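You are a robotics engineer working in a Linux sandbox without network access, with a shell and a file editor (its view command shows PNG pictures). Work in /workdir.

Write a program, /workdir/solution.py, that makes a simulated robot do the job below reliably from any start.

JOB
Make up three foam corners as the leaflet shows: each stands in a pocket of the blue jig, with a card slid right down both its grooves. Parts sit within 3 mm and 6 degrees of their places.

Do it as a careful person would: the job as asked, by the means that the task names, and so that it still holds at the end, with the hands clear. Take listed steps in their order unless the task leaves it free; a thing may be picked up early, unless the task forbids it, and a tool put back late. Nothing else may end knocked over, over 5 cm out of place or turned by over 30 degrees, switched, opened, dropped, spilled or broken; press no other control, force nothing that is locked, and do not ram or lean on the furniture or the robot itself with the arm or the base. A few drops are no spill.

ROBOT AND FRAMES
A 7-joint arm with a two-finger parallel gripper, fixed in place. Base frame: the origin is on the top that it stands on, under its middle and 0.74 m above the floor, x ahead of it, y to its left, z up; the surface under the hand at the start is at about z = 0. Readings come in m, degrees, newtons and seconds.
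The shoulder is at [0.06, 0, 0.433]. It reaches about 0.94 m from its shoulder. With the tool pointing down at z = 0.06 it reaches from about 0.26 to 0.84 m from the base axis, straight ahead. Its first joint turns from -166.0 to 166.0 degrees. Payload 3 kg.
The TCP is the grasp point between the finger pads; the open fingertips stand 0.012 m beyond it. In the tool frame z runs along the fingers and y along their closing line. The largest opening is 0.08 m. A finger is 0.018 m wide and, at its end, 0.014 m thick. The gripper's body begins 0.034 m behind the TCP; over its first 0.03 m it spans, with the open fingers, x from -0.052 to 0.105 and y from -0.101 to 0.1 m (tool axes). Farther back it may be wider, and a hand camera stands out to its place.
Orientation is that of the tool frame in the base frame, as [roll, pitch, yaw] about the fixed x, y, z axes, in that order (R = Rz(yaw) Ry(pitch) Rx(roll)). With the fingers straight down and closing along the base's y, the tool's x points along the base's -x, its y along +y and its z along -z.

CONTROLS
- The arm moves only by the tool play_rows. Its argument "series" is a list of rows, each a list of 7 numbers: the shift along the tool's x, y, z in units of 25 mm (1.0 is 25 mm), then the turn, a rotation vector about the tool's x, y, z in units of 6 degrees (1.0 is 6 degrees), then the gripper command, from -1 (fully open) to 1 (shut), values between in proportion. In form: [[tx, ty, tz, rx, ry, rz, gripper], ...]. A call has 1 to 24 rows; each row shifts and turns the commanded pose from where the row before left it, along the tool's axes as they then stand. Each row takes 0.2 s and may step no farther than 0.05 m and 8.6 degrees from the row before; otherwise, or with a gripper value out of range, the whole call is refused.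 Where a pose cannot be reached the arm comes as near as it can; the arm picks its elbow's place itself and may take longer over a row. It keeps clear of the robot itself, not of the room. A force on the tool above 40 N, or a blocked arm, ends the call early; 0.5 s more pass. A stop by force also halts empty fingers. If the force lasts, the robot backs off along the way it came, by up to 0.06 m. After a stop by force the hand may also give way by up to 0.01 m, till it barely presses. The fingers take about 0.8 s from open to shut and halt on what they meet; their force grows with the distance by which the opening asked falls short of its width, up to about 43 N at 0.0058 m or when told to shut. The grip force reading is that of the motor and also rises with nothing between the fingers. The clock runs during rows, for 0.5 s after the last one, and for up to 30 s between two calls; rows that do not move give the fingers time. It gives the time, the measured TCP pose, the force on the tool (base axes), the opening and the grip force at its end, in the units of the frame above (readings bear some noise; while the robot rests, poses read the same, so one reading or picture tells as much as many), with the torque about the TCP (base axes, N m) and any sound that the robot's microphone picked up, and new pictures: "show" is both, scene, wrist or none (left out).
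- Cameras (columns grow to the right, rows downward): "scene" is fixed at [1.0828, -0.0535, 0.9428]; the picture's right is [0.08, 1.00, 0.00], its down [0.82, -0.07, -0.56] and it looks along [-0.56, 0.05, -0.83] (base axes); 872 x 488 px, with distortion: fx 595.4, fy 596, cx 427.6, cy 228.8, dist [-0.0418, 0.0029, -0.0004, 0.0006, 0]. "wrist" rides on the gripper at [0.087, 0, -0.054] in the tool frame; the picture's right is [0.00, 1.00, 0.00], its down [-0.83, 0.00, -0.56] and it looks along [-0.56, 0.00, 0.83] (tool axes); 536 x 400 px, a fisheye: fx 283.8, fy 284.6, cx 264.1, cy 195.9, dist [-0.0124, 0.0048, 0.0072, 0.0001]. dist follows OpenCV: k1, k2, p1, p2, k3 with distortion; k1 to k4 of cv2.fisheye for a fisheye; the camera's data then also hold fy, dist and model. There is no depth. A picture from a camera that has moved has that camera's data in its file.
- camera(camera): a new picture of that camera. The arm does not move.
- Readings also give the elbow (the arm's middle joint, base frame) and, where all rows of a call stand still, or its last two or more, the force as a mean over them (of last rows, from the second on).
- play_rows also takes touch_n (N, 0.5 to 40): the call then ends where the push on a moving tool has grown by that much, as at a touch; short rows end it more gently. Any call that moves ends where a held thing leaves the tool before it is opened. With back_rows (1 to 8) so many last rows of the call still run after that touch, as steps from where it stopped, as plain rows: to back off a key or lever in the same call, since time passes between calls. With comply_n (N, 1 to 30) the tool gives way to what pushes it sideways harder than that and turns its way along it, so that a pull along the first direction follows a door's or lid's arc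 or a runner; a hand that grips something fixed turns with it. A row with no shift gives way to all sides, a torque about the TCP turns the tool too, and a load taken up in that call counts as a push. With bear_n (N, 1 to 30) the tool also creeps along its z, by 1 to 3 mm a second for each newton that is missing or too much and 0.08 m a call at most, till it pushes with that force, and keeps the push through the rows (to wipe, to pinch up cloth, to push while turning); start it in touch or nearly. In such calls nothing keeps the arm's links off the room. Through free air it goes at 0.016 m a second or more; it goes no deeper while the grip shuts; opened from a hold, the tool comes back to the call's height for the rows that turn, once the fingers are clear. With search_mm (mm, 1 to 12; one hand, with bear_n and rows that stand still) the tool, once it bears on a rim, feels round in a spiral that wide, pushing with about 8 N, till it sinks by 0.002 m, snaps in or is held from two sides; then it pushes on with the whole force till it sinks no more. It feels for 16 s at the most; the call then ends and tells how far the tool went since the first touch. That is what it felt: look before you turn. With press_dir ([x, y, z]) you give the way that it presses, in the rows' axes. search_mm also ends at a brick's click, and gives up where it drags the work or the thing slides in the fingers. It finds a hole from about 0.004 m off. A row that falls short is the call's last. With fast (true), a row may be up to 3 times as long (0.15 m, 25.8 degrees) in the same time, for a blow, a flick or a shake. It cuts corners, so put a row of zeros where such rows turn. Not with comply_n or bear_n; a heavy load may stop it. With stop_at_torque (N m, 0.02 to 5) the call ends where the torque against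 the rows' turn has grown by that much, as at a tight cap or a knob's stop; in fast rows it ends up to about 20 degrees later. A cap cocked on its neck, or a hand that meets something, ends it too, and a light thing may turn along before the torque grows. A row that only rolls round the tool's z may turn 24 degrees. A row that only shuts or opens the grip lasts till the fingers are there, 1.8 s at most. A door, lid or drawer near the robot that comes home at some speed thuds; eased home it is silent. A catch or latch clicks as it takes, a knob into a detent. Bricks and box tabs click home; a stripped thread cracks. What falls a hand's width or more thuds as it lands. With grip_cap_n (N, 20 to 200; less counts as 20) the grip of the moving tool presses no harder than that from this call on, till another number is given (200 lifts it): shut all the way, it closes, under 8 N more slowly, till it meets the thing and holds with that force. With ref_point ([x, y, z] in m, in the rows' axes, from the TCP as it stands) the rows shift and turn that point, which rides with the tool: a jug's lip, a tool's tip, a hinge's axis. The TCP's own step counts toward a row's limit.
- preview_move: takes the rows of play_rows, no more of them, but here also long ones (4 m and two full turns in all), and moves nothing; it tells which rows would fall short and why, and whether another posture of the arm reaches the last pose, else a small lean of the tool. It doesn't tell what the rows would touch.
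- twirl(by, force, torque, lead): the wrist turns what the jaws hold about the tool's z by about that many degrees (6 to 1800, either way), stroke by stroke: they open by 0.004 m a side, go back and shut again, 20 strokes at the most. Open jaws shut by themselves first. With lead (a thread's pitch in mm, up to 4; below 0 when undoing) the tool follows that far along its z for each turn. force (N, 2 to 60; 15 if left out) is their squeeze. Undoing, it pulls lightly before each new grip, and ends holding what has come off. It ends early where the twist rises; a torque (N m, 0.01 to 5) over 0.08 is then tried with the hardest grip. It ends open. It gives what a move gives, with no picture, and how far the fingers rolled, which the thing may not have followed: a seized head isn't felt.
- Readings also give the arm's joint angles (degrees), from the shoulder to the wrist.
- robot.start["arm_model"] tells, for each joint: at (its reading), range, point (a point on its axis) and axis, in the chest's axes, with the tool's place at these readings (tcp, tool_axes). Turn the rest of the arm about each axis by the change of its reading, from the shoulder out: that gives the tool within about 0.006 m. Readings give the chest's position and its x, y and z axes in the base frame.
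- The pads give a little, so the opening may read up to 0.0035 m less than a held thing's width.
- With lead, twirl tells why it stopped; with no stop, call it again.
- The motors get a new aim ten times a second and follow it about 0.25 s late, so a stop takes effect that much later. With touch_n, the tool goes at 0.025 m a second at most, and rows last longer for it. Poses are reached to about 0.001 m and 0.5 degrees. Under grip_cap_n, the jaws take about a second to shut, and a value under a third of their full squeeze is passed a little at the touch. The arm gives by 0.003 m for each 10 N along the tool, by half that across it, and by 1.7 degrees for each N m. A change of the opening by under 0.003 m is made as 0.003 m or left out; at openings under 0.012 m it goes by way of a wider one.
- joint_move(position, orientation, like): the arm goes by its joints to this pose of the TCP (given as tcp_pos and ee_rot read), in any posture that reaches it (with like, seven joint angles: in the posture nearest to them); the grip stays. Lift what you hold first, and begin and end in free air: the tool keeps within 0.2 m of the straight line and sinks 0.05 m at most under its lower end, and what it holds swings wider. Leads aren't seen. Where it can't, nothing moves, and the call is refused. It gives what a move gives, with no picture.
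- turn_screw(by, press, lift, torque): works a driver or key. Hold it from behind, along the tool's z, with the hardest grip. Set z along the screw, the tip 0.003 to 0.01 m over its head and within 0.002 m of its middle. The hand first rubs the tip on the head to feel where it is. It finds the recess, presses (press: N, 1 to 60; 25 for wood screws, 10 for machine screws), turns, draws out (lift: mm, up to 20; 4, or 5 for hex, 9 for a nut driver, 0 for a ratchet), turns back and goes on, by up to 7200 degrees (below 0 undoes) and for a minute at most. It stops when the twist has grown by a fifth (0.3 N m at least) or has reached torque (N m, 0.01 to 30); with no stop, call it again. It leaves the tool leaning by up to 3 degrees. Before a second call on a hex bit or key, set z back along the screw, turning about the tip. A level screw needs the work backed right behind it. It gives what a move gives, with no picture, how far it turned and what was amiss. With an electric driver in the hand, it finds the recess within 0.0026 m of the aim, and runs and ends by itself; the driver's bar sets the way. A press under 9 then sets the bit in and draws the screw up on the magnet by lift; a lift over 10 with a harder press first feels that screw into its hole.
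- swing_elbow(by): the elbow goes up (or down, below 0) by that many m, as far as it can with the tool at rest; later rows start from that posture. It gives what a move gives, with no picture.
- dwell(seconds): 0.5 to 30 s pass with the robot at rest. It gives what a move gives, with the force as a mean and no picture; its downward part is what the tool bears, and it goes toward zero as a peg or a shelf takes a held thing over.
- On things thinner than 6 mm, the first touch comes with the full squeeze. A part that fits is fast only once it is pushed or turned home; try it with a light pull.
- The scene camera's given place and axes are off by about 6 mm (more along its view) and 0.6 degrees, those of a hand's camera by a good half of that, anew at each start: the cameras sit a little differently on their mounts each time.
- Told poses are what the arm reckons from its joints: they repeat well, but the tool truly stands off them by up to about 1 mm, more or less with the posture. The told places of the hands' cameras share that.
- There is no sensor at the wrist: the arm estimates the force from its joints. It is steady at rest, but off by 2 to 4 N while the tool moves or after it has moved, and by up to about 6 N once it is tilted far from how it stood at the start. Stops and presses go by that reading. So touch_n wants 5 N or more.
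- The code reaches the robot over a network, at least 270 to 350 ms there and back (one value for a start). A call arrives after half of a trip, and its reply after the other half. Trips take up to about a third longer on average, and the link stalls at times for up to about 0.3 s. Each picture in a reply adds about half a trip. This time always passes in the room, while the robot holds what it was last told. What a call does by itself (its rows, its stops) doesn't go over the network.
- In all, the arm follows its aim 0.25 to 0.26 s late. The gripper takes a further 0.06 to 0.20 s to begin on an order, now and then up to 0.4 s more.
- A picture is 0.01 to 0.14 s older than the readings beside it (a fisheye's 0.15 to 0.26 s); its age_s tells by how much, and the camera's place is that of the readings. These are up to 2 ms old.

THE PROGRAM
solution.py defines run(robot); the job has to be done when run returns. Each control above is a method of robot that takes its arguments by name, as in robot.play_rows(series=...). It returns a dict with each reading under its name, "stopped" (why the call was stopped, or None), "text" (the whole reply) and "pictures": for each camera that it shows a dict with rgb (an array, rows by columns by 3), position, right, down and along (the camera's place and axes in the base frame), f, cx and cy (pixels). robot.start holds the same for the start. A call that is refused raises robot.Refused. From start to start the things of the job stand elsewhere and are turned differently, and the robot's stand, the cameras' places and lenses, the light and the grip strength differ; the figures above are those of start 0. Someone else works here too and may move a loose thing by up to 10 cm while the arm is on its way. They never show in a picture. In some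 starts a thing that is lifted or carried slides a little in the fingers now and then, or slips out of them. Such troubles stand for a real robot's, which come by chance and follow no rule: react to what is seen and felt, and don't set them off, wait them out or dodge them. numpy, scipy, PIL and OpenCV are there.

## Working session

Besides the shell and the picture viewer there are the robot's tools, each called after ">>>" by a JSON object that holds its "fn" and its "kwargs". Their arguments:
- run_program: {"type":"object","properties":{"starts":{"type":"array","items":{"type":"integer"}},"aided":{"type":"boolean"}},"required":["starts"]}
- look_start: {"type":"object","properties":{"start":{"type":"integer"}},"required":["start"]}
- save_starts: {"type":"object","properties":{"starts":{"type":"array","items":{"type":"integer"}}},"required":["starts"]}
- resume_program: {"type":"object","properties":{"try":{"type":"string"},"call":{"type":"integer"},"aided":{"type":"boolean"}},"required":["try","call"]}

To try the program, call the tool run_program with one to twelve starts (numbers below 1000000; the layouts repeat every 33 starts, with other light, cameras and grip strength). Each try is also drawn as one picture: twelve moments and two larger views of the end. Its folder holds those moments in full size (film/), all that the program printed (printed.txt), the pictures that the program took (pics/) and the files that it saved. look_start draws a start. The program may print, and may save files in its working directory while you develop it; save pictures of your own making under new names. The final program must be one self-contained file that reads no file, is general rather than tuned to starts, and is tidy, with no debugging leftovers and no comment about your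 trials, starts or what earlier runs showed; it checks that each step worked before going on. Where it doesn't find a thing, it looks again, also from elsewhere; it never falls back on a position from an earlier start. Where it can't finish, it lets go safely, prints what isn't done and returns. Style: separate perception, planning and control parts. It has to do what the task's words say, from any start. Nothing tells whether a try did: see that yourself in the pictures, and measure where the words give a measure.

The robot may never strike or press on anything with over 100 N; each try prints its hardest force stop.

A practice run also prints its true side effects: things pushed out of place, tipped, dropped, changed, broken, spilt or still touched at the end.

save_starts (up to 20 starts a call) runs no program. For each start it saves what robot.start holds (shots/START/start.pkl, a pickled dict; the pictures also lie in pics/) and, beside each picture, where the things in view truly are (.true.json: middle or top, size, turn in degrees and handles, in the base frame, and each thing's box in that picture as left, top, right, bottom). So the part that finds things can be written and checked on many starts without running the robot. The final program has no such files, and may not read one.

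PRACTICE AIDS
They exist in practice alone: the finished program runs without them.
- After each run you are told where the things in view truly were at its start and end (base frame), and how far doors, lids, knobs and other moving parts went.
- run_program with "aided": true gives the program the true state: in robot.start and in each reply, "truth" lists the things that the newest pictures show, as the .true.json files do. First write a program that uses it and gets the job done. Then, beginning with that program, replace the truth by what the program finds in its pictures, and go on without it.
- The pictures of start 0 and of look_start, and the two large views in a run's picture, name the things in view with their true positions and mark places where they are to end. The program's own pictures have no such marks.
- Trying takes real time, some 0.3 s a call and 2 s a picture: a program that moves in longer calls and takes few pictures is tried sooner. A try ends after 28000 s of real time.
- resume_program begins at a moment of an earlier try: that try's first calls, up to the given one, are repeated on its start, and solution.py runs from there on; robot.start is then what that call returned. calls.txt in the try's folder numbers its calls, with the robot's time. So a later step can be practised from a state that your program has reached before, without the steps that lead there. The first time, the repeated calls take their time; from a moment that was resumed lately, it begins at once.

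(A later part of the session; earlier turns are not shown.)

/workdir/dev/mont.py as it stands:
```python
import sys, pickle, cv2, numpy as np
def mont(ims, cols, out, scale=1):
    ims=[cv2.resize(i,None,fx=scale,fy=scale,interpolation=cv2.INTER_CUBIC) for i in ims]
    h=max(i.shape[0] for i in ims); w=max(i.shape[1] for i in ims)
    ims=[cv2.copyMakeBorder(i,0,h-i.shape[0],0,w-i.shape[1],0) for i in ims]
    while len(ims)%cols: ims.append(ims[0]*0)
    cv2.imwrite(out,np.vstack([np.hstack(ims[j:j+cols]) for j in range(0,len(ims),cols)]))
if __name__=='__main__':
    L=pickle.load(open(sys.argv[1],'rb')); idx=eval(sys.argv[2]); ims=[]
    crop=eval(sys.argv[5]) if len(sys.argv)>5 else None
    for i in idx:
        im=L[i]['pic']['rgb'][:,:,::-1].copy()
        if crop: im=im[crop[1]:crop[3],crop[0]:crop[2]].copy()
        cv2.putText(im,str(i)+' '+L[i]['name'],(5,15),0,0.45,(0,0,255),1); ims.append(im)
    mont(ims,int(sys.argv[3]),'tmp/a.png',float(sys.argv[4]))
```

```bash
cd /workdir && cat src/c_find.py
```

```text
def doubts(across, height, lean, yaw):
    """Six figures of doubt about a pose, from millimetres and degrees."""
    return np.array([across * MM, across * MM, height * MM, lean, lean, yaw])


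class Kind:
    """How a kind of thing is looked for: by the outline of its main face, of one colour, at one height."""

    def __init__(self, solid, colour, outline, level, foot, yaws, lean):
        self.solid, self.colour, self.outline = solid, colour, np.array(outline) * MM
        self.level, self.foot, self.yaws, self.lean = level * MM, foot * MM, yaws, lean


def rectangle(length, width):
    return [(-length / 2, -width / 2), (length / 2, -width / 2), (length / 2, width / 2), (-length / 2, width / 2)]


FOAMS = Kind(FOAM, "white", [(-45, -45), (-25, -45), (-25, 25), (45, 25), (45, 45), (-45, 45)],
             105, 5, range(0, 360, 6), 3.0)
JIGS = Kind(JIG, "blue", rectangle(345, 120), 14, 0, range(0, 180, 3), 0.1)
STANDS = Kind(STAND, "wood", rectangle(170, 170), 6, 0, range(0, 90, 4), 0.1)
WORKSPACE = np.array([[-0.25, -0.85], [1.1, 0.85]])


def plan_pixels(view, level, area, cell):
    """The pixels of a grid on a level plane, and which of them the picture covers."""
    xs, ys = (np.arange(area[0][i], area[1][i], cell) for i in (0, 1))
    pixels = view.project(np.dstack([*np.meshgrid(xs, ys), np.full((len(ys), len(xs)), level)]))
    return pixels, view.frames(pixels, 2)


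def outline_candidates(view, kind, area, count):
    """Poses where the kind's colour fills its outline and an edge runs round it, the best first."""
    cell = 3 * MM
    half = int(np.linalg.norm(kind.outline, axis=1).max() / cell) + 6
    pixels, covered = plan_pixels(view, kind.level, area, cell)
    colour = np.pad(view.sample(view.colour(kind.colour), pixels) * covered, half).astype(np.float32)
    flat = view.sample(view.image, pixels)
    dx, dy = (np.pad(cv2.Sobel(flat, cv2.CV_32F, *order, scale=1 / 8) * covered[..., None],
                     ((half, half), (half, half), (0, 0))) for order in ((1, 0), (0, 1)))
    xx, xy, yy = (dx * dx).sum(axis=2), (dx * dy).sum(axis=2), (dy * dy).sum(axis=2)
    best, turns = np.zeros(covered.shape, np.float32), np.zeros(covered.shape)

    def mean_under(image, mask):
        return cv2.matchTemplate(image, (mask / mask.sum()).astype(np.float32), cv2.TM_CCORR)

    for yaw in kind.yaws:
        corners = np.round((kind.outline @ turn(UP, yaw)[:2, :2].T / cell + half) * 16).astype(np.int32)
        inside, *lines = np.zeros((3, 2 * half + 1, 2 * half + 1), np.uint8)
        cv2.fillPoly(inside, [corners], 1, shift=4)
        for i, (a, b) in enumerate(zip(corners, np.roll(corners, -1, axis=0))):
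            cv2.line(lines[i % 2], a.tolist(), b.tolist(), 1, shift=4)
        c, s = float(np.cos(np.radians(yaw))), float(np.sin(np.radians(yaw)))
        slopes = [np.sqrt(np.abs(a * a * xx + 2 * a * b * xy + b * b * yy)) for a, b in ((-s, c), (c, s))]
        edges = 0
        for line, across, along in zip(lines, slopes, slopes[::-1]):
            strength = np.maximum(across - 1.2 * along - 1, 0)
            edges = edges + mean_under(cv2.GaussianBlur(strength / (strength + 5), (0, 0), 0.8), line) / 2
        filled = mean_under(colour, cv2.erode(inside, np.ones((3, 3), np.uint8)))
        if kind.solid is not FOAM:
            edges = edges + 0.4 * (filled - mean_under(colour, cv2.dilate(inside, np.ones((9, 9), np.uint8)) - inside))
        score = edges * ramp(filled, 0.1, 0.7)
        turns[score > best] = yaw
        best = np.maximum(best, score)
    found = []
    while len(found) < count and best.max() > 0.1:
        row, column = np.unravel_index(best.argmax(), best.shape)
        found.append(level_pose(area[0][0] + column * cell, area[0][1] + row * cell, kind.foot, turns[row, column]))
        cv2.circle(best, (int(column), int(row)), 8, 0, -1)
    return found


def likeness(view, solid, pose, others=()):
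    """From 0 to 1: how well the picture shows that thing at that pose."""
    edges, count = edge_support(view, solid, pose, others)
    colours = colour_support(view, solid, pose, others)[0]
    return edges * ramp(colours, 0.3, 0.7) * ramp(count / len(solid.edge_points), 0.03, 0.14)


def stands_on_table(view, solid, pose):
    """Whether table or board shows round a thing's foot."""
    radius = np.abs(solid.corners[:, :2]).max(axis=0) * 1.15 + 20 * MM
    angles = np.radians(np.arange(0, 360, 10))
    ring = np.clip(np.c_[np.cos(angles), np.sin(angles)] * 1.3, -1, 1) * radius
    points = transform(pose, np.c_[ring, np.zeros(len(ring))])
    pixels = view.project(points[view.sees(points, [(solid, pose)])])
    return np.sum(view.sample(view.colour("table") + view.colour("wood"), pixels)) > max(0.25 * len(pixels), 3)


def locate(view, solid, guess, doubt, others=(), ranges=None, pivot=np.eye(4)):
    """A thing's pose near a guess, and its likeness there."""
    starts = [guess] + (search_nearby(view, solid, guess, ranges, others, pivot) if ranges else [])
    fits = [fit_edges([view], solid, start, doubt, others, prior=guess)[0] for start in starts]
    merits = [likeness(view, solid, pose, others) for pose in fits]
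    return fits[int(np.argmax(merits))], max(merits)


def slide_ranges(across, yaw, step=1.5):
    return {0: (across * MM, step * MM), 1: (across * MM, step * MM), 5: (yaw, step * 1.3)}


def cards_in(stand, slots):
    return [(CARD, stand @ SLOTS[i]) for i in slots]


def cards_show(view, stand, slots, others=()):
    """From 0 to 1: how much kraft shows where the cards in these slots of a stand would be."""
    cards = cards_in(stand, slots)
    shares, counts = np.array([colour_support(view, *card, [*others, (STAND, stand), *cards[:i], *cards[i + 1:]])
                               for i, card in enumerate(cards)]).T
    return ramp((shares @ counts + 8) / (counts.sum() + 10), -0.1, 0.75)


def find_things(view, kind, area=WORKSPACE, others=(), height_doubt=2.0, tries=6, slots=()):
    """Things of a kind that stand upright within an area: (pose, likeness), the best first."""
    doubt = doubts(10, height_doubt, max(kind.lean, height_doubt / 8), 6)
    found = []
    for candidate in outline_candidates(view, kind, area, tries):
        if kind is FOAMS and any(apart(candidate, pose)[0] < 0.06 and merit > 0.7 for pose, merit in found):
            continue
        for yaw in {JIG: (0, 180), STAND: (0, 90)}.get(kind.solid, (0,)):
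            guess = candidate @ level_pose(0, 0, 0, yaw)
            if stands_on_table(view, kind.solid, guess):
                pose, merit = locate(view, kind.solid, guess, doubt, [*others, *cards_in(guess, slots)],
                                     slide_ranges(9, 6, 2.2))
                found.append((pose, merit * (cards_show(view, pose, slots, others) if slots else 1)))
    distinct = []
    for pose, merit in sorted(found, key=lambda item: -item[1]):
        better = [(kind.solid, other) for other, _ in distinct]
        if gap([(kind.solid, pose)], [*better, *others]) > -8 * MM:
            distinct.append((pose, likeness(view, FOAM, pose, [*others, *better]) if kind is FOAMS else merit))
    return sorted(distinct, key=lambda item: -item[1])


def card_tip(view, card):
    """Where the low corner of a card in the fingers shows, seen edge on, as a pixel; None if no card shows."""
    tip, top = view.project(transform(card, [[CARD_WIDTH / 2, 0, CHAMFER], [CARD_WIDTH / 2, 0, CARD_HEIGHT]]))
    way = unit(top - tip)
    along, across = np.arange(-45, np.linalg.norm(top - tip), 0.5), np.arange(-14, 14.1, 0.5)
    pixels = tip + along[:, None, None] * way + across[None, :, None] * way[::-1] * [1, -1]
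    patch = view.sample(view.image, pixels) / np.exp(view.cast)
    brown = patch[..., 0] - patch[..., 2]
    ridge = brown - np.maximum(np.maximum(np.roll(brown, 13, axis=1), np.roll(brown, -13, axis=1)), 0)
    column = np.maximum(ridge[along > 30], 0).mean(axis=0).argmax()
    if not 8 <= column < len(across) - 8:
        return None
    strength = ridge[:, column - 4:column + 5].max(axis=1)
    present = strength > 9
    fit = np.cumsum(~present) - np.cumsum(present)
    end = int(fit.argmax())
    if present[end:].mean() < 0.6 or end > len(along) - 60 or end < 8:
        return None
    level = np.median(strength[end + 6:end + 24])
    rising = np.clip(strength[end - 8:end + 8] / level, 0, 1)
    row = along[end + 7] + 0.25 - 0.5 * rising.sum()
    weights = np.maximum(ridge[end + 4:end + 40, column - 8:column + 9], 0).sum(axis=0)
    side = np.sum(weights * across[column - 8:column + 9]) / weights.sum()
    return tip + row * way + side * way[::-1] * [1, -1]


def fit_held_card(view, card):
    """A held card's pose, shifted sideways so that its low corner lies where the picture shows it."""
    pixel = card_tip(view, card)
    if pixel is None:
        return None
    corner = np.array([CARD_WIDTH / 2, 0, CHAMFER])
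    for _ in range(3):
        base, *moved = view.project(transform(card, corner + np.vstack([np.zeros(3), np.eye(3)[:2] * MM])))
        card = card @ make_pose([*np.linalg.solve((moved - base).T, pixel - base) * MM, 0])
    return card


class Eyes:
    """Takes pictures and knows how the hand's camera sits."""

    def __init__(self, arm, start):
        wrist, scene = start["pictures"]["wrist"], start["pictures"]["scene"]
        self.arm = arm
        self.mount, self.mount_error = inverse(arm.tool) @ camera_pose(wrist), np.eye(4)
        rows, columns = wrist["rgb"].shape[:2]
        self.wrist_cast = colour_cast(wrist["rgb"][int(0.92 * rows):, columns // 3:2 * columns // 3])
        self.scene_cast = colour_cast(scene["rgb"])

    def wrist(self):
        picture = self.arm.picture("wrist")
        tool = make_pose(self.arm.tool[:3, 3], camera_pose(picture)[:3, :3] @ self.mount[:3, :3].T)
        return View(picture, self.wrist_cast, tool @ self.mount, self.mount_error, tool, self.arm.opening)

    def scene(self):
        picture = self.arm.picture("scene")
        return View(picture, self.scene_cast, camera_pose(picture), tool=self.arm.tool, opening=self.arm.opening)

    def calibrate(self, views, sightings):
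        """Fit the mount's error to views of the jig from several sides; gives the jig's pose."""
        mount_doubt, jig_doubt = doubts(5, 8, 0.5, 0.5), doubts(20, 0.3, 0.1, 5)
        level = level_pose(*sightings[0][:2, 3], 0, yaw_of(sightings[0]))

        def misses(values):
            error, jig = step_pose(values[:6] * mount_doubt), level @ step_pose(values[6:] * jig_doubt)
            return np.concatenate([step_between(jig, view.told @ error @ inverse(view.pose) @ seen)
                                   / doubts(0.7, 1, 0.5, 0.3) for view, seen in zip(views, sightings)] + [values])

        values = least_squares(misses, np.zeros(12), loss="soft_l1").x
        for view in views:
            view.pose = view.told @ step_pose(values[:6] * mount_doubt)
        jig, self.mount_error = fit_edges(views, JIG, level @ step_pose(values[6:] * jig_doubt), jig_doubt,
                                          mount_doubt=mount_doubt, prior=level)
        return jig
```

```bash
cd /workdir && cat src/d_plan.py src/e_control.py
```

```text
# ======================================================================================
# Planning
# ======================================================================================

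HAND_DOWN = np.diag([-1.0, 1.0, -1.0])
TRAVEL_HEIGHT, CARD_CARRY_HEIGHT, FOAM_CARRY_HEIGHT, INNER_RADIUS = 0.19, 0.21, 0.225, 0.30
FOAM_GRIP_DEPTH, CARD_GRIP_DEPTHS = 11 * MM, (8 * MM, 5 * MM, 2 * MM)
FOAM_OPENING, CARD_OPENING = 46 * MM, 22 * MM
LEAST_SPARE = 3 * MM


class Reach:
    """What the arm can reach, from the arm's own model."""

    def __init__(self, start):
        model = start["arm_model"]
        points, along = np.array(model["point"]), np.array(model["tool_axes"])[2]
        self.shoulder = np.array(start["chest position"]) + points[0] @ np.array(start["chest axes"])
        self.stretch = np.linalg.norm(points[3] - points[0]) + np.linalg.norm(points[4] - points[3])
        hand = np.array(model["tcp"]) - points[4]
        self.hand_length = abs(hand @ along)
        self.wrist_offset = np.sqrt(hand @ hand - self.hand_length ** 2)
        self.roll_range = -np.array(model["range"][6])[::-1]

    def spare(self, tool):
        """How much farther the arm could stretch at this pose of the tool."""
        back = self.shoulder - (tool[:3, 3] - self.hand_length * tool[:3, 2])
        height = back @ tool[:3, 2]
        return self.stretch - np.hypot(height, np.linalg.norm(back - height * tool[:3, 2]) - self.wrist_offset)

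    def radius(self, pose):
        return np.linalg.norm((pose[:3, 3] - self.shoulder)[:2])

    def bearing(self, position):
        return np.degrees(np.arctan2(position[1] - self.shoulder[1], position[0] - self.shoulder[0]))

    def kept_out(self, tool, radius=INNER_RADIUS):
        """The pose, moved away from the robot's body if it lies inside the radius."""
        outward = unit((tool[:3, 3] - self.shoulder) * [1, 1, 0])
        return shifted(tool, outward * max(0.0, radius - self.radius(tool)))

    def split(self, tool):
        """A tool's turn as its lean from straight down and its heading, counted as the last joint counts it."""
        axis = np.cross(-UP, tool[:3, 2])
        lean = axis / max(np.linalg.norm(axis), 1e-12) * angle_between(-UP, tool[:3, 2])
        upright = make_pose(axes=Rotation.from_rotvec(-lean, degrees=True).as_matrix() @ tool[:3, :3] @ HAND_DOWN)
        middle = self.roll_range.mean() + self.bearing(tool[:3, 3])
        return lean, middle + (yaw_of(upright) - middle + 180) % 360 - 180

    def roll_spare(self, tool):
        """About how many degrees the last joint stands from its nearer stop."""
        roll = self.split(tool)[1] - self.bearing(tool[:3, 3])
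        return min(roll - self.roll_range[0], self.roll_range[1] - roll)

    def path(self, start, goal, stride, turn_stride=8.0):
        """Poses along the straight line, the hand turning the way round that keeps its last joint in range."""
        (lean0, yaw0), (lean1, yaw1) = self.split(start), self.split(goal)
        if apart(start, goal)[1] < 20:
            yaw1 = yaw0 + (yaw1 - yaw0 + 180) % 360 - 180
        swing = np.hypot(np.linalg.norm(lean1 - lean0), yaw1 - yaw0) * 1.1
        count = int(max(1, np.ceil(apart(start, goal)[0] / stride), np.ceil(swing / turn_stride)))
        least = min(self.radius(start), self.radius(goal), INNER_RADIUS) - MM
        return [self.kept_out(make_pose(start[:3, 3] + part * (goal[:3, 3] - start[:3, 3]),
                                        Rotation.from_rotvec(lean0 + part * (lean1 - lean0), degrees=True).as_matrix()
                                        @ turn(UP, yaw0 + part * (yaw1 - yaw0)) @ HAND_DOWN), least)
                for part in np.arange(1, count + 1) / count]


def backed_off(tool, distance):
    return tool @ make_pose((0, 0, -distance))


def at_height(pose, height):
    return shifted(pose, (height - pose[2, 3]) * UP)


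def viewpoint(reach, mount, target, heading, distance=0.24):
    """A pose of the tool, high enough to travel, from which the hand's camera looks at a point along a heading."""
    upright = turn(UP, heading) @ HAND_DOWN
    natural = np.degrees(np.arcsin(mount[2, 2]))
    for slope in (60, 50, 42, 35, 28, 22):
        axes = turn(upright[:, 1], slope - natural) @ upright
        sight = axes @ mount[:3, 2]
        tool = make_pose(target - distance * sight - axes @ mount[:3, 3], axes)
        tool = shifted(tool, sight * max(0, TRAVEL_HEIGHT - tool[2, 3]) / sight[2])
        if reach.spare(tool) > 0.015:
            return reach.kept_out(tool, INNER_RADIUS + 0.02)
    return viewpoint(reach, mount, target, heading, distance + 0.04)


def low_points(parts):
    points = np.vstack([transform(pose, np.vstack([solid.edge_points, solid.skin])) for solid, pose in parts])
    return points[points[:, 2] < max(0.16, points[:, 2].min() + MM)]


def gap(parts, things):
    """The least gap between some parts and some things, both lists of (shape, pose)."""
    points = low_points(parts)
    return min([solid.distance(transform(inverse(pose), points)).min() for solid, pose in things], default=1.0)


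def clearance(parts, things):
    """The least gap between some parts and the things or the table."""
    return min(gap(parts, things), low_points(parts)[:, 2].min() - 6 * MM)


def whole_hand(tool, opening):
    return hand_parts(tool, opening) + [(HAND_FITTINGS, tool)]


class Grasp:
    """A pinch on a corner's wall. With a skew the corner swings square to the pads as they shut."""

    def __init__(self, wall, side, along, pitch, skew):
        self.choice = wall, side, along, pitch, skew
        self.pitch, self.skew = pitch, skew
        way = np.array([[1.0, 0, 0], [0, -1.0, 0]][wall])
        point = np.array([[-45, 35, 0], [-35, 45, 0]][wall]) * MM + along * way + (FOAM_HEIGHT - FOAM_GRIP_DEPTH) * UP
        closing = np.cross(-UP, side * way)
        axes = turn(closing, pitch) @ np.c_[side * way, closing, -UP]
        self.tool = make_pose(point, turn(way, skew) @ axes)
        self.held = inverse(make_pose(point, axes))
        self.cost = abs(pitch) + 2.5 * abs(skew) + 0.4 * abs(along - 56 * MM) / MM + 3 * (side < 0)
        self.upright = abs(pitch) <= 10


GRASPS = sorted((Grasp(*choice) for choice in itertools.product(
    (0, 1), (1, -1), np.array([49, 56, 63]) * MM, range(-45, 46, 5), range(-40, 41, 5))), key=lambda g: g.cost)


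def grasp_fits(reach, grasp, foam, things):
    tool = foam @ grasp.tool
    if reach.spare(tool) < LEAST_SPARE or reach.roll_spare(tool) < 20:
        return False
    way_in = [backed_off(tool, d) for d in (0, 0.012, 0.024)]
    return (all(clearance(whole_hand(pose, FOAM_OPENING), [(FOAM, foam)]) > 2 * MM for pose in way_in)
            and clearance(whole_hand(foam @ inverse(grasp.held), WALL + 3 * MM), [(FOAM, foam)]) > 1 * MM
            and all(clearance(whole_hand(pose, FOAM_OPENING), things) > 4 * MM for pose in way_in[::2]))


def plan_grasp(reach, foam, seat, things):
    """The best grasp of a corner, and whether it serves to stand it in its seat too; None if there is none."""
    best = None
    for grasp in GRASPS:
        if best and grasp.cost >= best[0]:
            break
        tool, placing = foam @ grasp.tool, seat @ inverse(grasp.held)
        if reach.spare(tool) < LEAST_SPARE:
            continue
        direct = grasp.upright and reach.roll_spare(placing) > 20 and reach.spare(placing) > 0.02
        cost = grasp.cost + 0.2 * max(0, 70 - reach.roll_spare(tool)) + 0.5 * max(0, 0.02 - reach.spare(tool)) / MM
        cost += 0.2 * max(0, 70 - reach.roll_spare(placing)) if direct else 30
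        if (not best or cost < best[0]) and grasp_fits(reach, grasp, foam, things):
            best = cost, grasp, direct
    return best and best[1:]


def plan_resting_place(reach, foam, held, landmarks, things):
    """A free place within easy reach, among the landmarks, where a held corner can be stood to be taken anew."""
    corners = np.array([pose[:2, 3] for pose in landmarks])
    weights = np.array([w for w in itertools.product(range(7), repeat=len(corners)) if sum(w) == 6]) / 6
    options = []
    for (x, y), swing in itertools.product(weights @ corners, (0, -30, 30, -60, 60)):
        place = level_pose(x, y, 6 * MM, yaw_of(foam) + swing)
        tool = place @ inverse(held)
        if reach.radius(place) < 0.76 and reach.spare(tool) > 0.02 and reach.roll_spare(tool) > 20:
            options.append((apart(place, foam)[0] + abs(swing) * MM, place, tool))
    for _, place, tool in sorted(options, key=lambda option: option[0]):
        if gap([(FOAM, place)], things) > 25 * MM and clearance(whole_hand(tool, FOAM_OPENING), things) > 6 * MM:
            return place
    return None


def plan_card_grasp(reach, card, things):
    """The pose of the tool that pinches a card's top, and the card in the tool's frame, its x towards the camera."""
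    options = []
    for flip, depth in itertools.product((0, 180), CARD_GRIP_DEPTHS):
        held = inverse(make_pose((0, 0, CARD_HEIGHT - depth), np.diag([1.0, -1.0, -1.0])))
        tool = card @ level_pose(0, 0, 0, flip) @ inverse(held)
        room = min(gap(whole_hand(tool, CARD_OPENING), things), 3 * MM)
        options.append((20 * room / MM + depth / MM + 0.2 * min(reach.roll_spare(tool), 90), tool, held))
    return max(options, key=lambda option: option[0])[1:]

# ======================================================================================
# Control
# ======================================================================================

ROW_SHIFT, ROW_TURN, ROWS_A_CALL, FULL_OPENING = 25 * MM, 6.0, 24, 80 * MM
FOAM_SQUEEZE, CARD_SQUEEZE, TOUCH = 25, 200, 8


class Arm:
    """Moves the tool through poses and keeps the newest readings."""

    def __init__(self, robot, reach):
        self.robot, self.reach = robot, reach
        self._read(robot.start)
        self.aim, self.asked_opening = self.tool, self.opening

    def _read(self, reply):
        self.reply, self.opening = reply, reply["gripper_width"]
        self.tool = make_pose(reply["tcp_pos"], Rotation.from_euler("xyz", reply["ee_rot"], degrees=True).as_matrix())

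    def _rows(self, poses):
        grip = float(np.clip(1 - 2 * self.asked_opening / FULL_OPENING, -1, 1))
        return [[*(step[:3] / ROW_SHIFT).tolist(), *(step[3:] / ROW_TURN).tolist(), grip]
                for step in map(step_between, [self.aim] + poses, poses)]

    def _play(self, poses, **options):
        """Play rows through the poses; gives why that ended early, or None."""
        for first in range(0, len(poses), ROWS_A_CALL):
            part = poses[first:first + ROWS_A_CALL]
            self._read(self.robot.play_rows(series=self._rows(part), **options))
            distance, angle = apart(part[-1], self.tool)
            if self.reply["stopped"] or distance > 8 * MM or angle > 3 or "out of reach" in self.reply["text"]:
                self.aim = self.tool
                return self.reply["stopped"] or "the arm fell short"
            self.aim = part[-1] @ step_pose(0.3 * step_between(part[-1], self.tool))
        return None

    def reaches(self, *goals):
        """Whether the arm could go through the poses from where it stands."""
        poses = sum((self.reach.path(start, goal, 0.05, 30) for start, goal in zip((self.aim,) + goals, goals)), [])
        return "would fall short" not in self.robot.preview_move(series=self._rows(poses[:ROWS_A_CALL]))["text"]

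    def move(self, *goals, stride=40 * MM):
        """Go through the poses on straight lines, with a short halt at each."""
        poses = []
        for start, goal in zip((self.aim,) + goals, goals):
            distance, angle = apart(start, goal)
            if distance > 0.05 * MM or angle > 0.05:
                poses += poses[-1:] + self.reach.path(start, goal, stride)
        stop = self._play(poses)
        if stop:
            raise Trouble(stop)

    def travel(self, goal, height=TRAVEL_HEIGHT):
        """Up to a height that clears the things, across, and down to the goal."""
        self.move(*(self.reach.kept_out(at_height(pose, max(height, pose[2, 3]))) for pose in (self.aim, goal)), goal)
        self._raise_elbow()

    def feel(self, goal, stride=4 * MM, touch=TOUCH):
        """Creep to a pose; gives how far short of it something stops the tool twice over."""
        short = np.inf
        while True:
            start = self.aim
            stop = self._play(self.reach.path(start, goal, stride), touch_n=touch)
            before, short = short, apart(self.tool, goal)[0]
            if not stop or short < 1.5 * MM or before - short < 2 * MM:
                return short
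            self._play([shifted(self.aim, 3 * MM * unit(start[:3, 3] - goal[:3, 3]))])

    def _raise_elbow(self):
        """Bring the elbow back up where the arm has swung it aside."""
        if abs(self.reply["joint angles"][2]) > 25 and self.reach.radius(self.tool) > 0.45 and self.tool[2, 3] > 0.18:
            self._read(self.robot.swing_elbow(by=0.3))
            self.aim = self.tool

    def open(self, width):
        if width != self.asked_opening:
            self.asked_opening = width
            self._play([self.aim] * 2)

    def pinch(self, force):
        self.asked_opening = 0.0
        self._play([self.aim] * 2, grip_cap_n=force)

    def picture(self, camera):
        self._play([self.aim], show=camera)
        return self.reply["pictures"][camera]
```

```bash
cd /workdir && cat src/f_job.py; cat dev/debug.py dev/lib.py dev/show.py dev/build.sh
```

```text
# ======================================================================================
# The job
# ======================================================================================

SURE = 0.55


def around(pose, radius):
    return pose[:2, 3] + np.array([[-radius], [radius]])


def best_sure(found):
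    return found[0][0] if found and found[0][1] > SURE else None


class Job:
    """The steps of the job, and what is known of where the things are."""

    def __init__(self, robot):
        self.reach = Reach(robot.start)
        self.arm = Arm(robot, self.reach)
        self.eyes = Eyes(self.arm, robot.start)
        self.jig = self.stand = self.held = None
        self.loose, self.seated, self.faced, self.vacated = [], {}, set(), []
        self.stocked, self.stand_shift = set(range(len(SLOTS))), np.zeros(3)

    def things(self, *but):
        """The known things as (shape, pose), without those at the given poses."""
        things = [(JIG, self.jig), (STAND, self.stand)] + [(FOAM, pose) for pose in self.loose + list(self.seated.values())]
        things += [(CARD, self.seated[pocket] @ GROOVES[groove]) for pocket, groove in self.faced]
        things += [] if self.stand is None else cards_in(self.stand, self.stocked)
        return [(solid, pose) for solid, pose in things if pose is not None and all(pose is not b for b in but)]

    # ---- Finding the things

    def look_at(self, pose, heading=None, distance=0.24):
        heading = self.reach.bearing(pose[:3, 3]) if heading is None else heading
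        self.arm.travel(viewpoint(self.reach, self.eyes.mount, pose[:3, 3], heading, distance))
        return self.eyes.wrist()

    def survey(self):
        first = self.eyes.scene()
        rough = find_things(first, JIGS, height_doubt=8)[0][0]
        self.arm.move(at_height(self.arm.aim, 0.35))
        views, sightings = [], []
        for swing, height in ((-60, 0.26), (20, 0.19), (100, 0.26), (170, 0.19)):
            heading = self.reach.bearing(rough[:3, 3]) + swing
            self.arm.travel(make_pose([*rough[:2, 3], height], turn(UP, heading) @ HAND_DOWN))
            view = self.eyes.wrist()
            jig = best_sure(find_things(view, JIGS, around(rough, 0.25), height_doubt=8, tries=2))
            if jig is not None:
                views.append(view)
                sightings.append(jig)
        self.jig = self.eyes.calibrate(views, sightings)
        found = sum((find_things(view, STANDS, others=self.things(), height_doubt=doubt, slots=self.stocked, tries=4)
                     for view, doubt in [(first, 8)] + [(view, 2) for view in views]), [])
        rough = max(found, key=lambda item: item[1])[0]
        self.find_stand(rough)

    def find_stand(self, near):
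        view = self.look_at(near, self.reach.bearing(near[:3, 3]) + 140, 0.26)
        stand = best_sure(find_things(view, STANDS, around(near, 0.22), self.things(self.stand)[:1], slots=self.stocked))
        if stand is None:
            raise Trouble("the card stand isn't to be seen")
        self.stand = stand

    def note_corners(self, view, area, height_doubt=2.0, tries=10):
        fixed = self.things(*self.loose)
        found = [pose for pose, merit in find_things(view, FOAMS, area, fixed, height_doubt, tries) if merit > SURE]
        self.loose = found[:len(POCKETS) - len(self.seated)]

    def check_hold(self):
        if self.held is not None and self.arm.opening < (WALL / 2 if self.held[0] is FOAM else 0.35 * MM):
            self.held = None
            raise Trouble("the fingers hold nothing")

    def attempt(self, step, *arguments, tries=3):
        for _ in range(tries):
            try:
                return step(*arguments)
            except Trouble as trouble:
                print("TROUBLE", trouble)
                if self.arm.opening < 0.35 * MM or "left the tool" in str(trouble):
                    self.held = None
                self.eyes.wrist()
                self.arm.move(self.reach.kept_out(at_height(self.arm.aim, max(self.arm.aim[2, 3], 0.23))))
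                self.eyes.wrist()
                self.eyes.scene()

    # ---- Corners

    def pick_corner(self, seat):
        """Take the nearest loose corner; gives whether the grasp suits the seat."""
        self.arm.open(FOAM_OPENING)
        self.note_corners(self.eyes.scene(), WORKSPACE, 8, 16)
        if not self.loose:
            raise Trouble("no loose corner is to be seen")
        rough = min(self.loose, key=self.reach.radius)
        self.note_corners(self.look_at(shifted(rough, 0.05 * UP)), around(rough, 0.25))
        if not self.loose:
            raise Trouble("no loose corner is to be seen")
        foam = min(self.loose, key=self.reach.radius)
        plan = plan_grasp(self.reach, foam, seat, self.things(foam))
        if plan is None:
            raise Trouble("no grasp")
        grasp, direct = plan
        self.loose = [pose for pose in self.loose if pose is not foam]
        self.arm.travel(backed_off(foam @ grasp.tool, 0.05))
        foam, merit = locate(self.eyes.wrist(), FOAM, foam, doubts(4, 2, 2, 3), self.things(), slide_ranges(6, 4))
        if merit < SURE:
            raise Trouble("the corner is gone")
        self.arm.move(backed_off(foam @ grasp.tool, 0.035))
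        if self.arm.feel(foam @ grasp.tool) > 3 * MM:
            raise Trouble("the fingers met something")
        self.arm.pinch(FOAM_SQUEEZE)
        self.held = FOAM, grasp.held
        self.vacated.append(foam)
        self.check_hold()
        self.arm.move(shifted(self.arm.aim, 0.02 * UP), stride=10 * MM)
        self.arm.move(at_height(self.arm.aim, FOAM_CARRY_HEIGHT), stride=25 * MM)
        self.see_held_corner()
        return direct

    def see_held_corner(self):
        view, held = self.eyes.wrist(), self.held[1]
        self.check_hold()
        ranges = {0: (9 * MM, 1.5 * MM), 2: (12 * MM, 1.5 * MM), 4: (12, 1.5)}
        foam, merit = locate(view, FOAM, view.tool @ held, doubts(4, 4, 3, 2), (), ranges, inverse(held))
        self.held = FOAM, inverse(view.tool) @ foam
        return view

    def tool_for(self, pose):
        return pose @ inverse(self.held[1])

    def release(self, opening):
        self.arm.open(opening)
        self.held = None
        self.arm.move(backed_off(self.arm.aim, 0.045), stride=20 * MM)

    def seat_corner(self, pocket):
        while self.held is None and not self.pick_corner(self.jig @ POCKETS[pocket]):
            place = plan_resting_place(self.reach, self.vacated[-1], self.held[1], [self.jig] + self.vacated, self.things())
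            self.arm.travel(self.tool_for(shifted(place, 0.02 * UP)), FOAM_CARRY_HEIGHT)
            self.see_held_corner()
            self.arm.feel(self.tool_for(shifted(place, -7 * MM * UP)), 2 * MM)
            self.release(FOAM_OPENING)
        for height, over in ((0.122, FOAM_CARRY_HEIGHT), (0.025, 0)):
            self.arm.travel(self.tool_for(shifted(self.jig @ POCKETS[pocket], height * UP)), over)
            view = self.see_held_corner()
            self.jig, merit = locate(view, JIG, self.jig, doubts(3, 1, 0.2, 1), self.things(self.jig) + [(FOAM, view.tool @ self.held[1])], slide_ranges(5, 2))
        seat = self.jig @ POCKETS[pocket]
        self.arm.move(self.tool_for(shifted(seat, 0.022 * UP)))
        if self.arm.feel(self.tool_for(shifted(seat, -0.5 * MM * UP))) > 3 * MM:
            raise Trouble("the corner doesn't go down")
        self.release(FOAM_OPENING)
        self.seated[pocket], merit = locate(self.eyes.wrist(), FOAM, seat, doubts(3, 2, 2, 3), self.things(), slide_ranges(5, 4))

    # ---- Cards

    def slots_by_radius(self):
        return sorted(self.stocked, key=lambda slot: self.reach.radius(self.stand @ SLOTS[slot]))

    def card_grasp(self, stand, slot):
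        return plan_card_grasp(self.reach, stand @ SLOTS[slot], [(FOAM, pose) for pose in self.seated.values()])

    def pinch_card(self, slot):
        self.arm.open(CARD_OPENING)
        tool, held = self.card_grasp(self.stand, slot)
        in_stand = inverse(self.stand) @ tool
        self.arm.travel(at_height(tool, 0.125))
        stand, merit = locate(self.eyes.wrist(), STAND, self.stand, doubts(3, 1, 0.2, 2), self.things(self.stand), slide_ranges(6, 4))
        if merit < SURE:
            self.find_stand(self.stand)
            raise Trouble("the stand has moved")
        self.stand = stand
        self.arm.move(at_height(stand @ in_stand, 0.11))
        if self.arm.feel(stand @ in_stand) > 3 * MM:
            raise Trouble("the fingers met something")
        self.arm.pinch(CARD_SQUEEZE)
        self.held = CARD, held

    def slide_stand(self, offset):
        self.arm.move(shifted(self.arm.aim, offset), stride=8 * MM)
        self.stand, self.stand_shift = shifted(self.stand, offset), self.stand_shift + offset

    def make_room(self):
        """Draw the stand away from the robot's body till the hand can get at all its cards."""
        slots = self.slots_by_radius()
        away = self.stand[:3, 1] * [1, 1, 0] * np.sign(self.stand[:3, 1] @ (self.stand[:3, 3] - self.reach.shoulder))

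        def gets_at(slot, shift):
            tool = self.card_grasp(shifted(self.stand, (shift - 4 * MM) * away), slot)[0]
            return self.arm.reaches(self.reach.kept_out(at_height(tool, TRAVEL_HEIGHT)), at_height(tool, 0.125), tool,
                                    at_height(tool, 0.178))

        shift = 0.0
        for slot in slots[:2]:
            while shift < 0.13 and not gets_at(slot, shift):
                shift += 0.015
        print("SHIFT", shift)
        if shift:
            self.pinch_card(slots[-1])
            self.slide_stand((shift + 5 * MM) * away)
            self.release(CARD_OPENING)

    def pick_card(self):
        if not self.stocked:
            raise Trouble("no card is left in the stand")
        slot = self.slots_by_radius()[0]
        self.pinch_card(slot)
        self.check_hold()
        self.stocked.remove(slot)
        if not self.stocked and self.stand_shift.any():
            self.slide_stand(-self.stand_shift)
        self.arm.move(shifted(self.arm.aim, 0.025 * UP), stride=10 * MM)
        self.arm.move(at_height(self.arm.aim, 0.178 if self.stocked else 0.125), stride=25 * MM)
        self.eyes.wrist()

    def slide_card(self, pocket, groove):
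        if pocket not in self.seated:
            return
        if self.held is None:
            self.pick_card()
        foam = self.seated[pocket]
        way = max((GROOVES[groove] @ level_pose(0, 0, 0, flip) for flip in (0, 180)), key=lambda way: self.reach.roll_spare(self.tool_for(foam @ way)))
        inward = -foam[:3, :3] @ GROOVES[groove][:3, 1]

        def tool_for(height, off=0.0):
            return self.tool_for(shifted(self.seated[pocket] @ way, (height - 18 * MM) * UP + off * inward))

        for height, over in ((0.122, CARD_CARRY_HEIGHT), (0.107, 0)):
            self.arm.travel(tool_for(height, 2 * MM), over)
            view = self.eyes.wrist()
            self.check_hold()
            card = fit_held_card(view, view.tool @ self.held[1])
            if card is not None:
                self.held = CARD, inverse(view.tool) @ card
            self.seated[pocket], merit = locate(view, FOAM, self.seated[pocket], doubts(3, 1, 0.4, 2), self.things(self.seated[pocket]) + [(CARD, view.tool @ self.held[1])], slide_ranges(4, 3))
        self.arm.move(tool_for(0.104, 2 * MM))
        self.arm.feel(tool_for(0.095, 2 * MM), 2 * MM)
        self.arm.move(tool_for(0.095))
        self.eyes.wrist()
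        if self.arm.feel(tool_for(0.083), 1.5 * MM) > 3 * MM or self.arm.feel(at_height(tool_for(0.04), 0.129), 5 * MM) > 3 * MM:
            raise Trouble("the card doesn't go in")
        self.eyes.wrist()
        self.release(10 * MM)
        self.faced.add((pocket, groove))
        self.look_at(shifted(self.seated[pocket], 0.06 * UP), yaw_of(self.jig) + 135, 0.2)


def run(robot):
    job = Job(robot)
    try:
        job.survey()
        job.attempt(job.make_room)
        for pocket in range(len(POCKETS)):
            job.attempt(job.seat_corner, pocket)
            for groove in range(len(GROOVES)):
                job.attempt(job.slide_card, pocket, groove)
        job.arm.move(at_height(job.arm.aim, 0.3))
    except Trouble as trouble:
        print("Not done:", trouble)


# ---- development tracing
import pickle as _pk, time as _tm, traceback as _tb, sys as _sys
np.set_printoptions(precision=1, suppress=True, linewidth=200)
_LOG = []; _T = {'truth': None, 'n': 0, 'time': 0}
_NAMES = {id(JIG): 'corner jig', id(FOAM): 'grooved foam corner', id(STAND): 'card stand', id(CARD): 'kraft facing card'}
def _pp(p): return '(%.1f %.1f %.1f y%.1f t%.1f)' % (*(p[:3, 3] * 1e3), yaw_of(p), angle_between(p[:3, 2], UP))
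def _vs(solid, pose):
    ts = [t for t in (_T['truth'] or []) if t['name'] == _NAMES.get(id(solid))]
    if not ts: return ''
    c = transform(pose, solid.middle); t = min(ts, key=lambda t: np.linalg.norm(c - t['centre']))
    return ' err %s %.1f' % ((c - t['centre']) * 1e3, (yaw_of(pose) - t['yaw'] + 90) % 180 - 90)
class _Robot:
    def __init__(s, r): s.r = r; s.start = r.start; s.Refused = r.Refused
    def __getattr__(s, name):
        def call(**kw):
            rep = getattr(s.r, name)(**kw); _T['n'] += 1; _T['time'] = rep.get('time', _T['time'])
            if rep.get('truth'): _T['truth'] = rep['truth']
            f = _sys._getframe(1); who = []
            while f and len(who) < 4:
                if not f.f_code.co_name.startswith(('_', '<')): who.append(f.f_code.co_name)
                f = f.f_back
            if 'tcp_pos' in rep:
                extra = [l for l in rep['text'].split('\n') if not l.startswith(('time','tcp_pos','ee_rot','ft_f','torque','gripper_w','grasp_f','joint','elbow','chest','stopped','mean force'))]
                print('%d %.0fs %s n%d p%s r%s w%.1f F%s q%s %s %s' % (_T['n'], rep['time'], '<'.join(who[:3]), len(kw.get('series', [])), np.array(rep['tcp_pos']) * 1e3, rep['ee_rot'], rep['gripper_width'] * 1e3,
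                      rep['ft_force'], np.round(rep['joint angles']).astype(int), 'STOP ' + rep['stopped'][:150] if rep['stopped'] else '', ' | '.join(e[:120] for e in extra if e and 'pics/' not in e and 'picture' not in e)))
            else: print(_T['n'], name, rep['text'][:300])
            return rep
        return call
def _wrap_view(name):
    old = getattr(Eyes, name)
    def new(s):
        v = old(s); v.index = len(_LOG)
        _LOG.append(dict(cam=name, name=_sys._getframe(1).f_code.co_name, pic=s.arm.reply['pictures'][name], cast=v.cast, told=v.told, error=inverse(v.told) @ v.pose, tool=v.tool, opening=s.arm.opening, truth=_T['truth'], call=_T['n'], fits=[]))
        print('   VIEW', v.index, name); return v
    setattr(Eyes, name, new)
_wrap_view('wrist'); _wrap_view('scene')
_locate, _find, _fhc, _cal, _pg = locate, find_things, fit_held_card, Eyes.calibrate, plan_grasp
_depth = [0]
def _keep(view, solid, pose, merit, guess=None, others=()):
    if hasattr(view, 'index'): _LOG[view.index]['fits'].append(dict(name=_NAMES.get(id(solid)), pose=pose, merit=merit, guess=guess, others=[(_NAMES.get(id(s)), p) for s, p in others]))
def locate(view, solid, guess, doubt, others=(), *a, **k):
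    pose, merit = _locate(view, solid, guess, doubt, others, *a, **k)
    if not _depth[0]:
        st = step_between(guess, pose); _keep(view, solid, pose, merit, guess, others)
        print('   locate', _NAMES.get(id(solid)), _pp(pose), 'merit %.2f' % merit, 'moved', st[:3] * 1e3, st[3:], _vs(solid, pose))
    return pose, merit
def find_things(view, kind, *a, **k):
    _depth[0] += 1; t = _tm.time(); out = _find(view, kind, *a, **k); _depth[0] -= 1
    for p, m in out[:4]:
        if m > 0.2: print('   find', _NAMES.get(id(kind.solid)), _pp(p), 'merit %.2f' % m, _vs(kind.solid, p), '%.1fs' % (_tm.time() - t)); _keep(view, kind.solid, p, m)
    return out
def fit_held_card(view, card, *a, **k):
    out = _fhc(view, card, *a, **k)
    if out is None: print('   held card None', _vs(CARD, card)); _keep(view, CARD, card, 0, card)
    else: st = step_between(card, out); print('   held card moved', st[:3] * 1e3, st[3:], _vs(CARD, out)); _keep(view, CARD, out, 1, card)
    return out
def _calibrate(s, *a):
    jig = _cal(s, *a); st = step_between(np.eye(4), s.mount_error)
    print('   calibrated', st[:3] * 1e3, np.round(st[3:], 2).tolist(), _pp(jig), _vs(JIG, jig)); return jig
Eyes.calibrate = _calibrate
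def plan_grasp(reach, foam, *a, **k):
    out = _pg(reach, foam, *a, **k); print('   grasp', out and (out[0].choice, out[1], 'spare %.1f' % (reach.spare(foam @ out[0].tool) * 1e3))); return out
_run = run
def run(robot):
    try: _run(_Robot(robot))
    except Exception: print('CRASH', _tb.format_exc())
    _pk.dump(_LOG, open('log.pkl', 'wb')); print('END')
import glob, os, json, pickle, sys
src=''.join(open(f).read() for f in sorted(glob.glob('/workdir/src/*.py')))
open('/workdir/tmp/built.py','w').write(src)
exec(compile(src,'/workdir/tmp/built.py','exec'))
sys.path.insert(0,'/workdir/dev')
from mont import mont
IDS=sorted(int(x) for x in os.listdir('/workdir/shots') if os.path.exists(f'/workdir/shots/{x}/start.pkl'))
def shot(i): return pickle.load(open(f'/workdir/shots/{i}/start.pkl','rb'))
def truth(i,cam='scene'): return json.load(open(f'/workdir/shots/{i}/pics/000_{cam}.true.json'))['things']
SOL={'corner jig':JIG,'grooved foam corner':FOAM,'card stand':STAND,'kraft facing card':CARD}
def tpose(t): return level_pose(t['centre'][0],t['centre'][1],t['centre'][2]-t['size'][2]/2,t['yaw'])
def draw(view,items,scale=2,crop=None,label='',others=()):
    im=cv2.resize(np.clip(view.image,0,255).astype(np.uint8)[:,:,::-1],None,fx=scale,fy=scale,interpolation=cv2.INTER_CUBIC)
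    for k,(s,p) in enumerate(items):
        for u in visible_edges(view,s,p,[o for j,o in enumerate(items) if j!=k]+list(others))[1]:
            cv2.circle(im,tuple(np.round((u+.5)*scale-.5).astype(int)),1 if scale>1.9 else 0,(0,0,255),-1)
    if crop: im=im[int(crop[1]*scale):int(crop[3]*scale),int(crop[0]*scale):int(crop[2]*scale)].copy()
    cv2.putText(im,str(label),(4,14),0,.5,(0,255,255),1)
    return im
np.set_printoptions(precision=2,suppress=True,linewidth=170)
def load(run):
    return pickle.load(open(glob.glob(f'/workdir/runs/{run:03d}_*/log.pkl')[0],'rb'))
def lview(e):
    v=View(e['pic'],e['cast'],e['told'],e['error'],e['tool'],e['opening']); return v
def lfits(e): return [(SOL[f['name']],f['pose']) for f in e['fits']]
# show.py run "[views]" cols scale "(crop)" [nofit]
exec(open('/workdir/dev/lib.py').read())
L=load(int(sys.argv[1])); idx=eval(sys.argv[2]); sc=float(sys.argv[4]); crop=eval(sys.argv[5]) if len(sys.argv)>5 else None
ims=[draw(lview(L[i]),[] if len(sys.argv)>6 else lfits(L[i]),sc,crop,f"{i} {L[i]['name']}") for i in idx]
mont(ims,int(sys.argv[3]),'/workdir/tmp/a.png')
#!/bin/bash
cd /workdir
if [ "$1" = final ]; then cat src/*.py > solution.py; else cat src/*.py dev/debug.py > solution.py; fi
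python3 -c "import ast;ast.parse(open('/workdir/solution.py').read())" && wc -l solution.py
```

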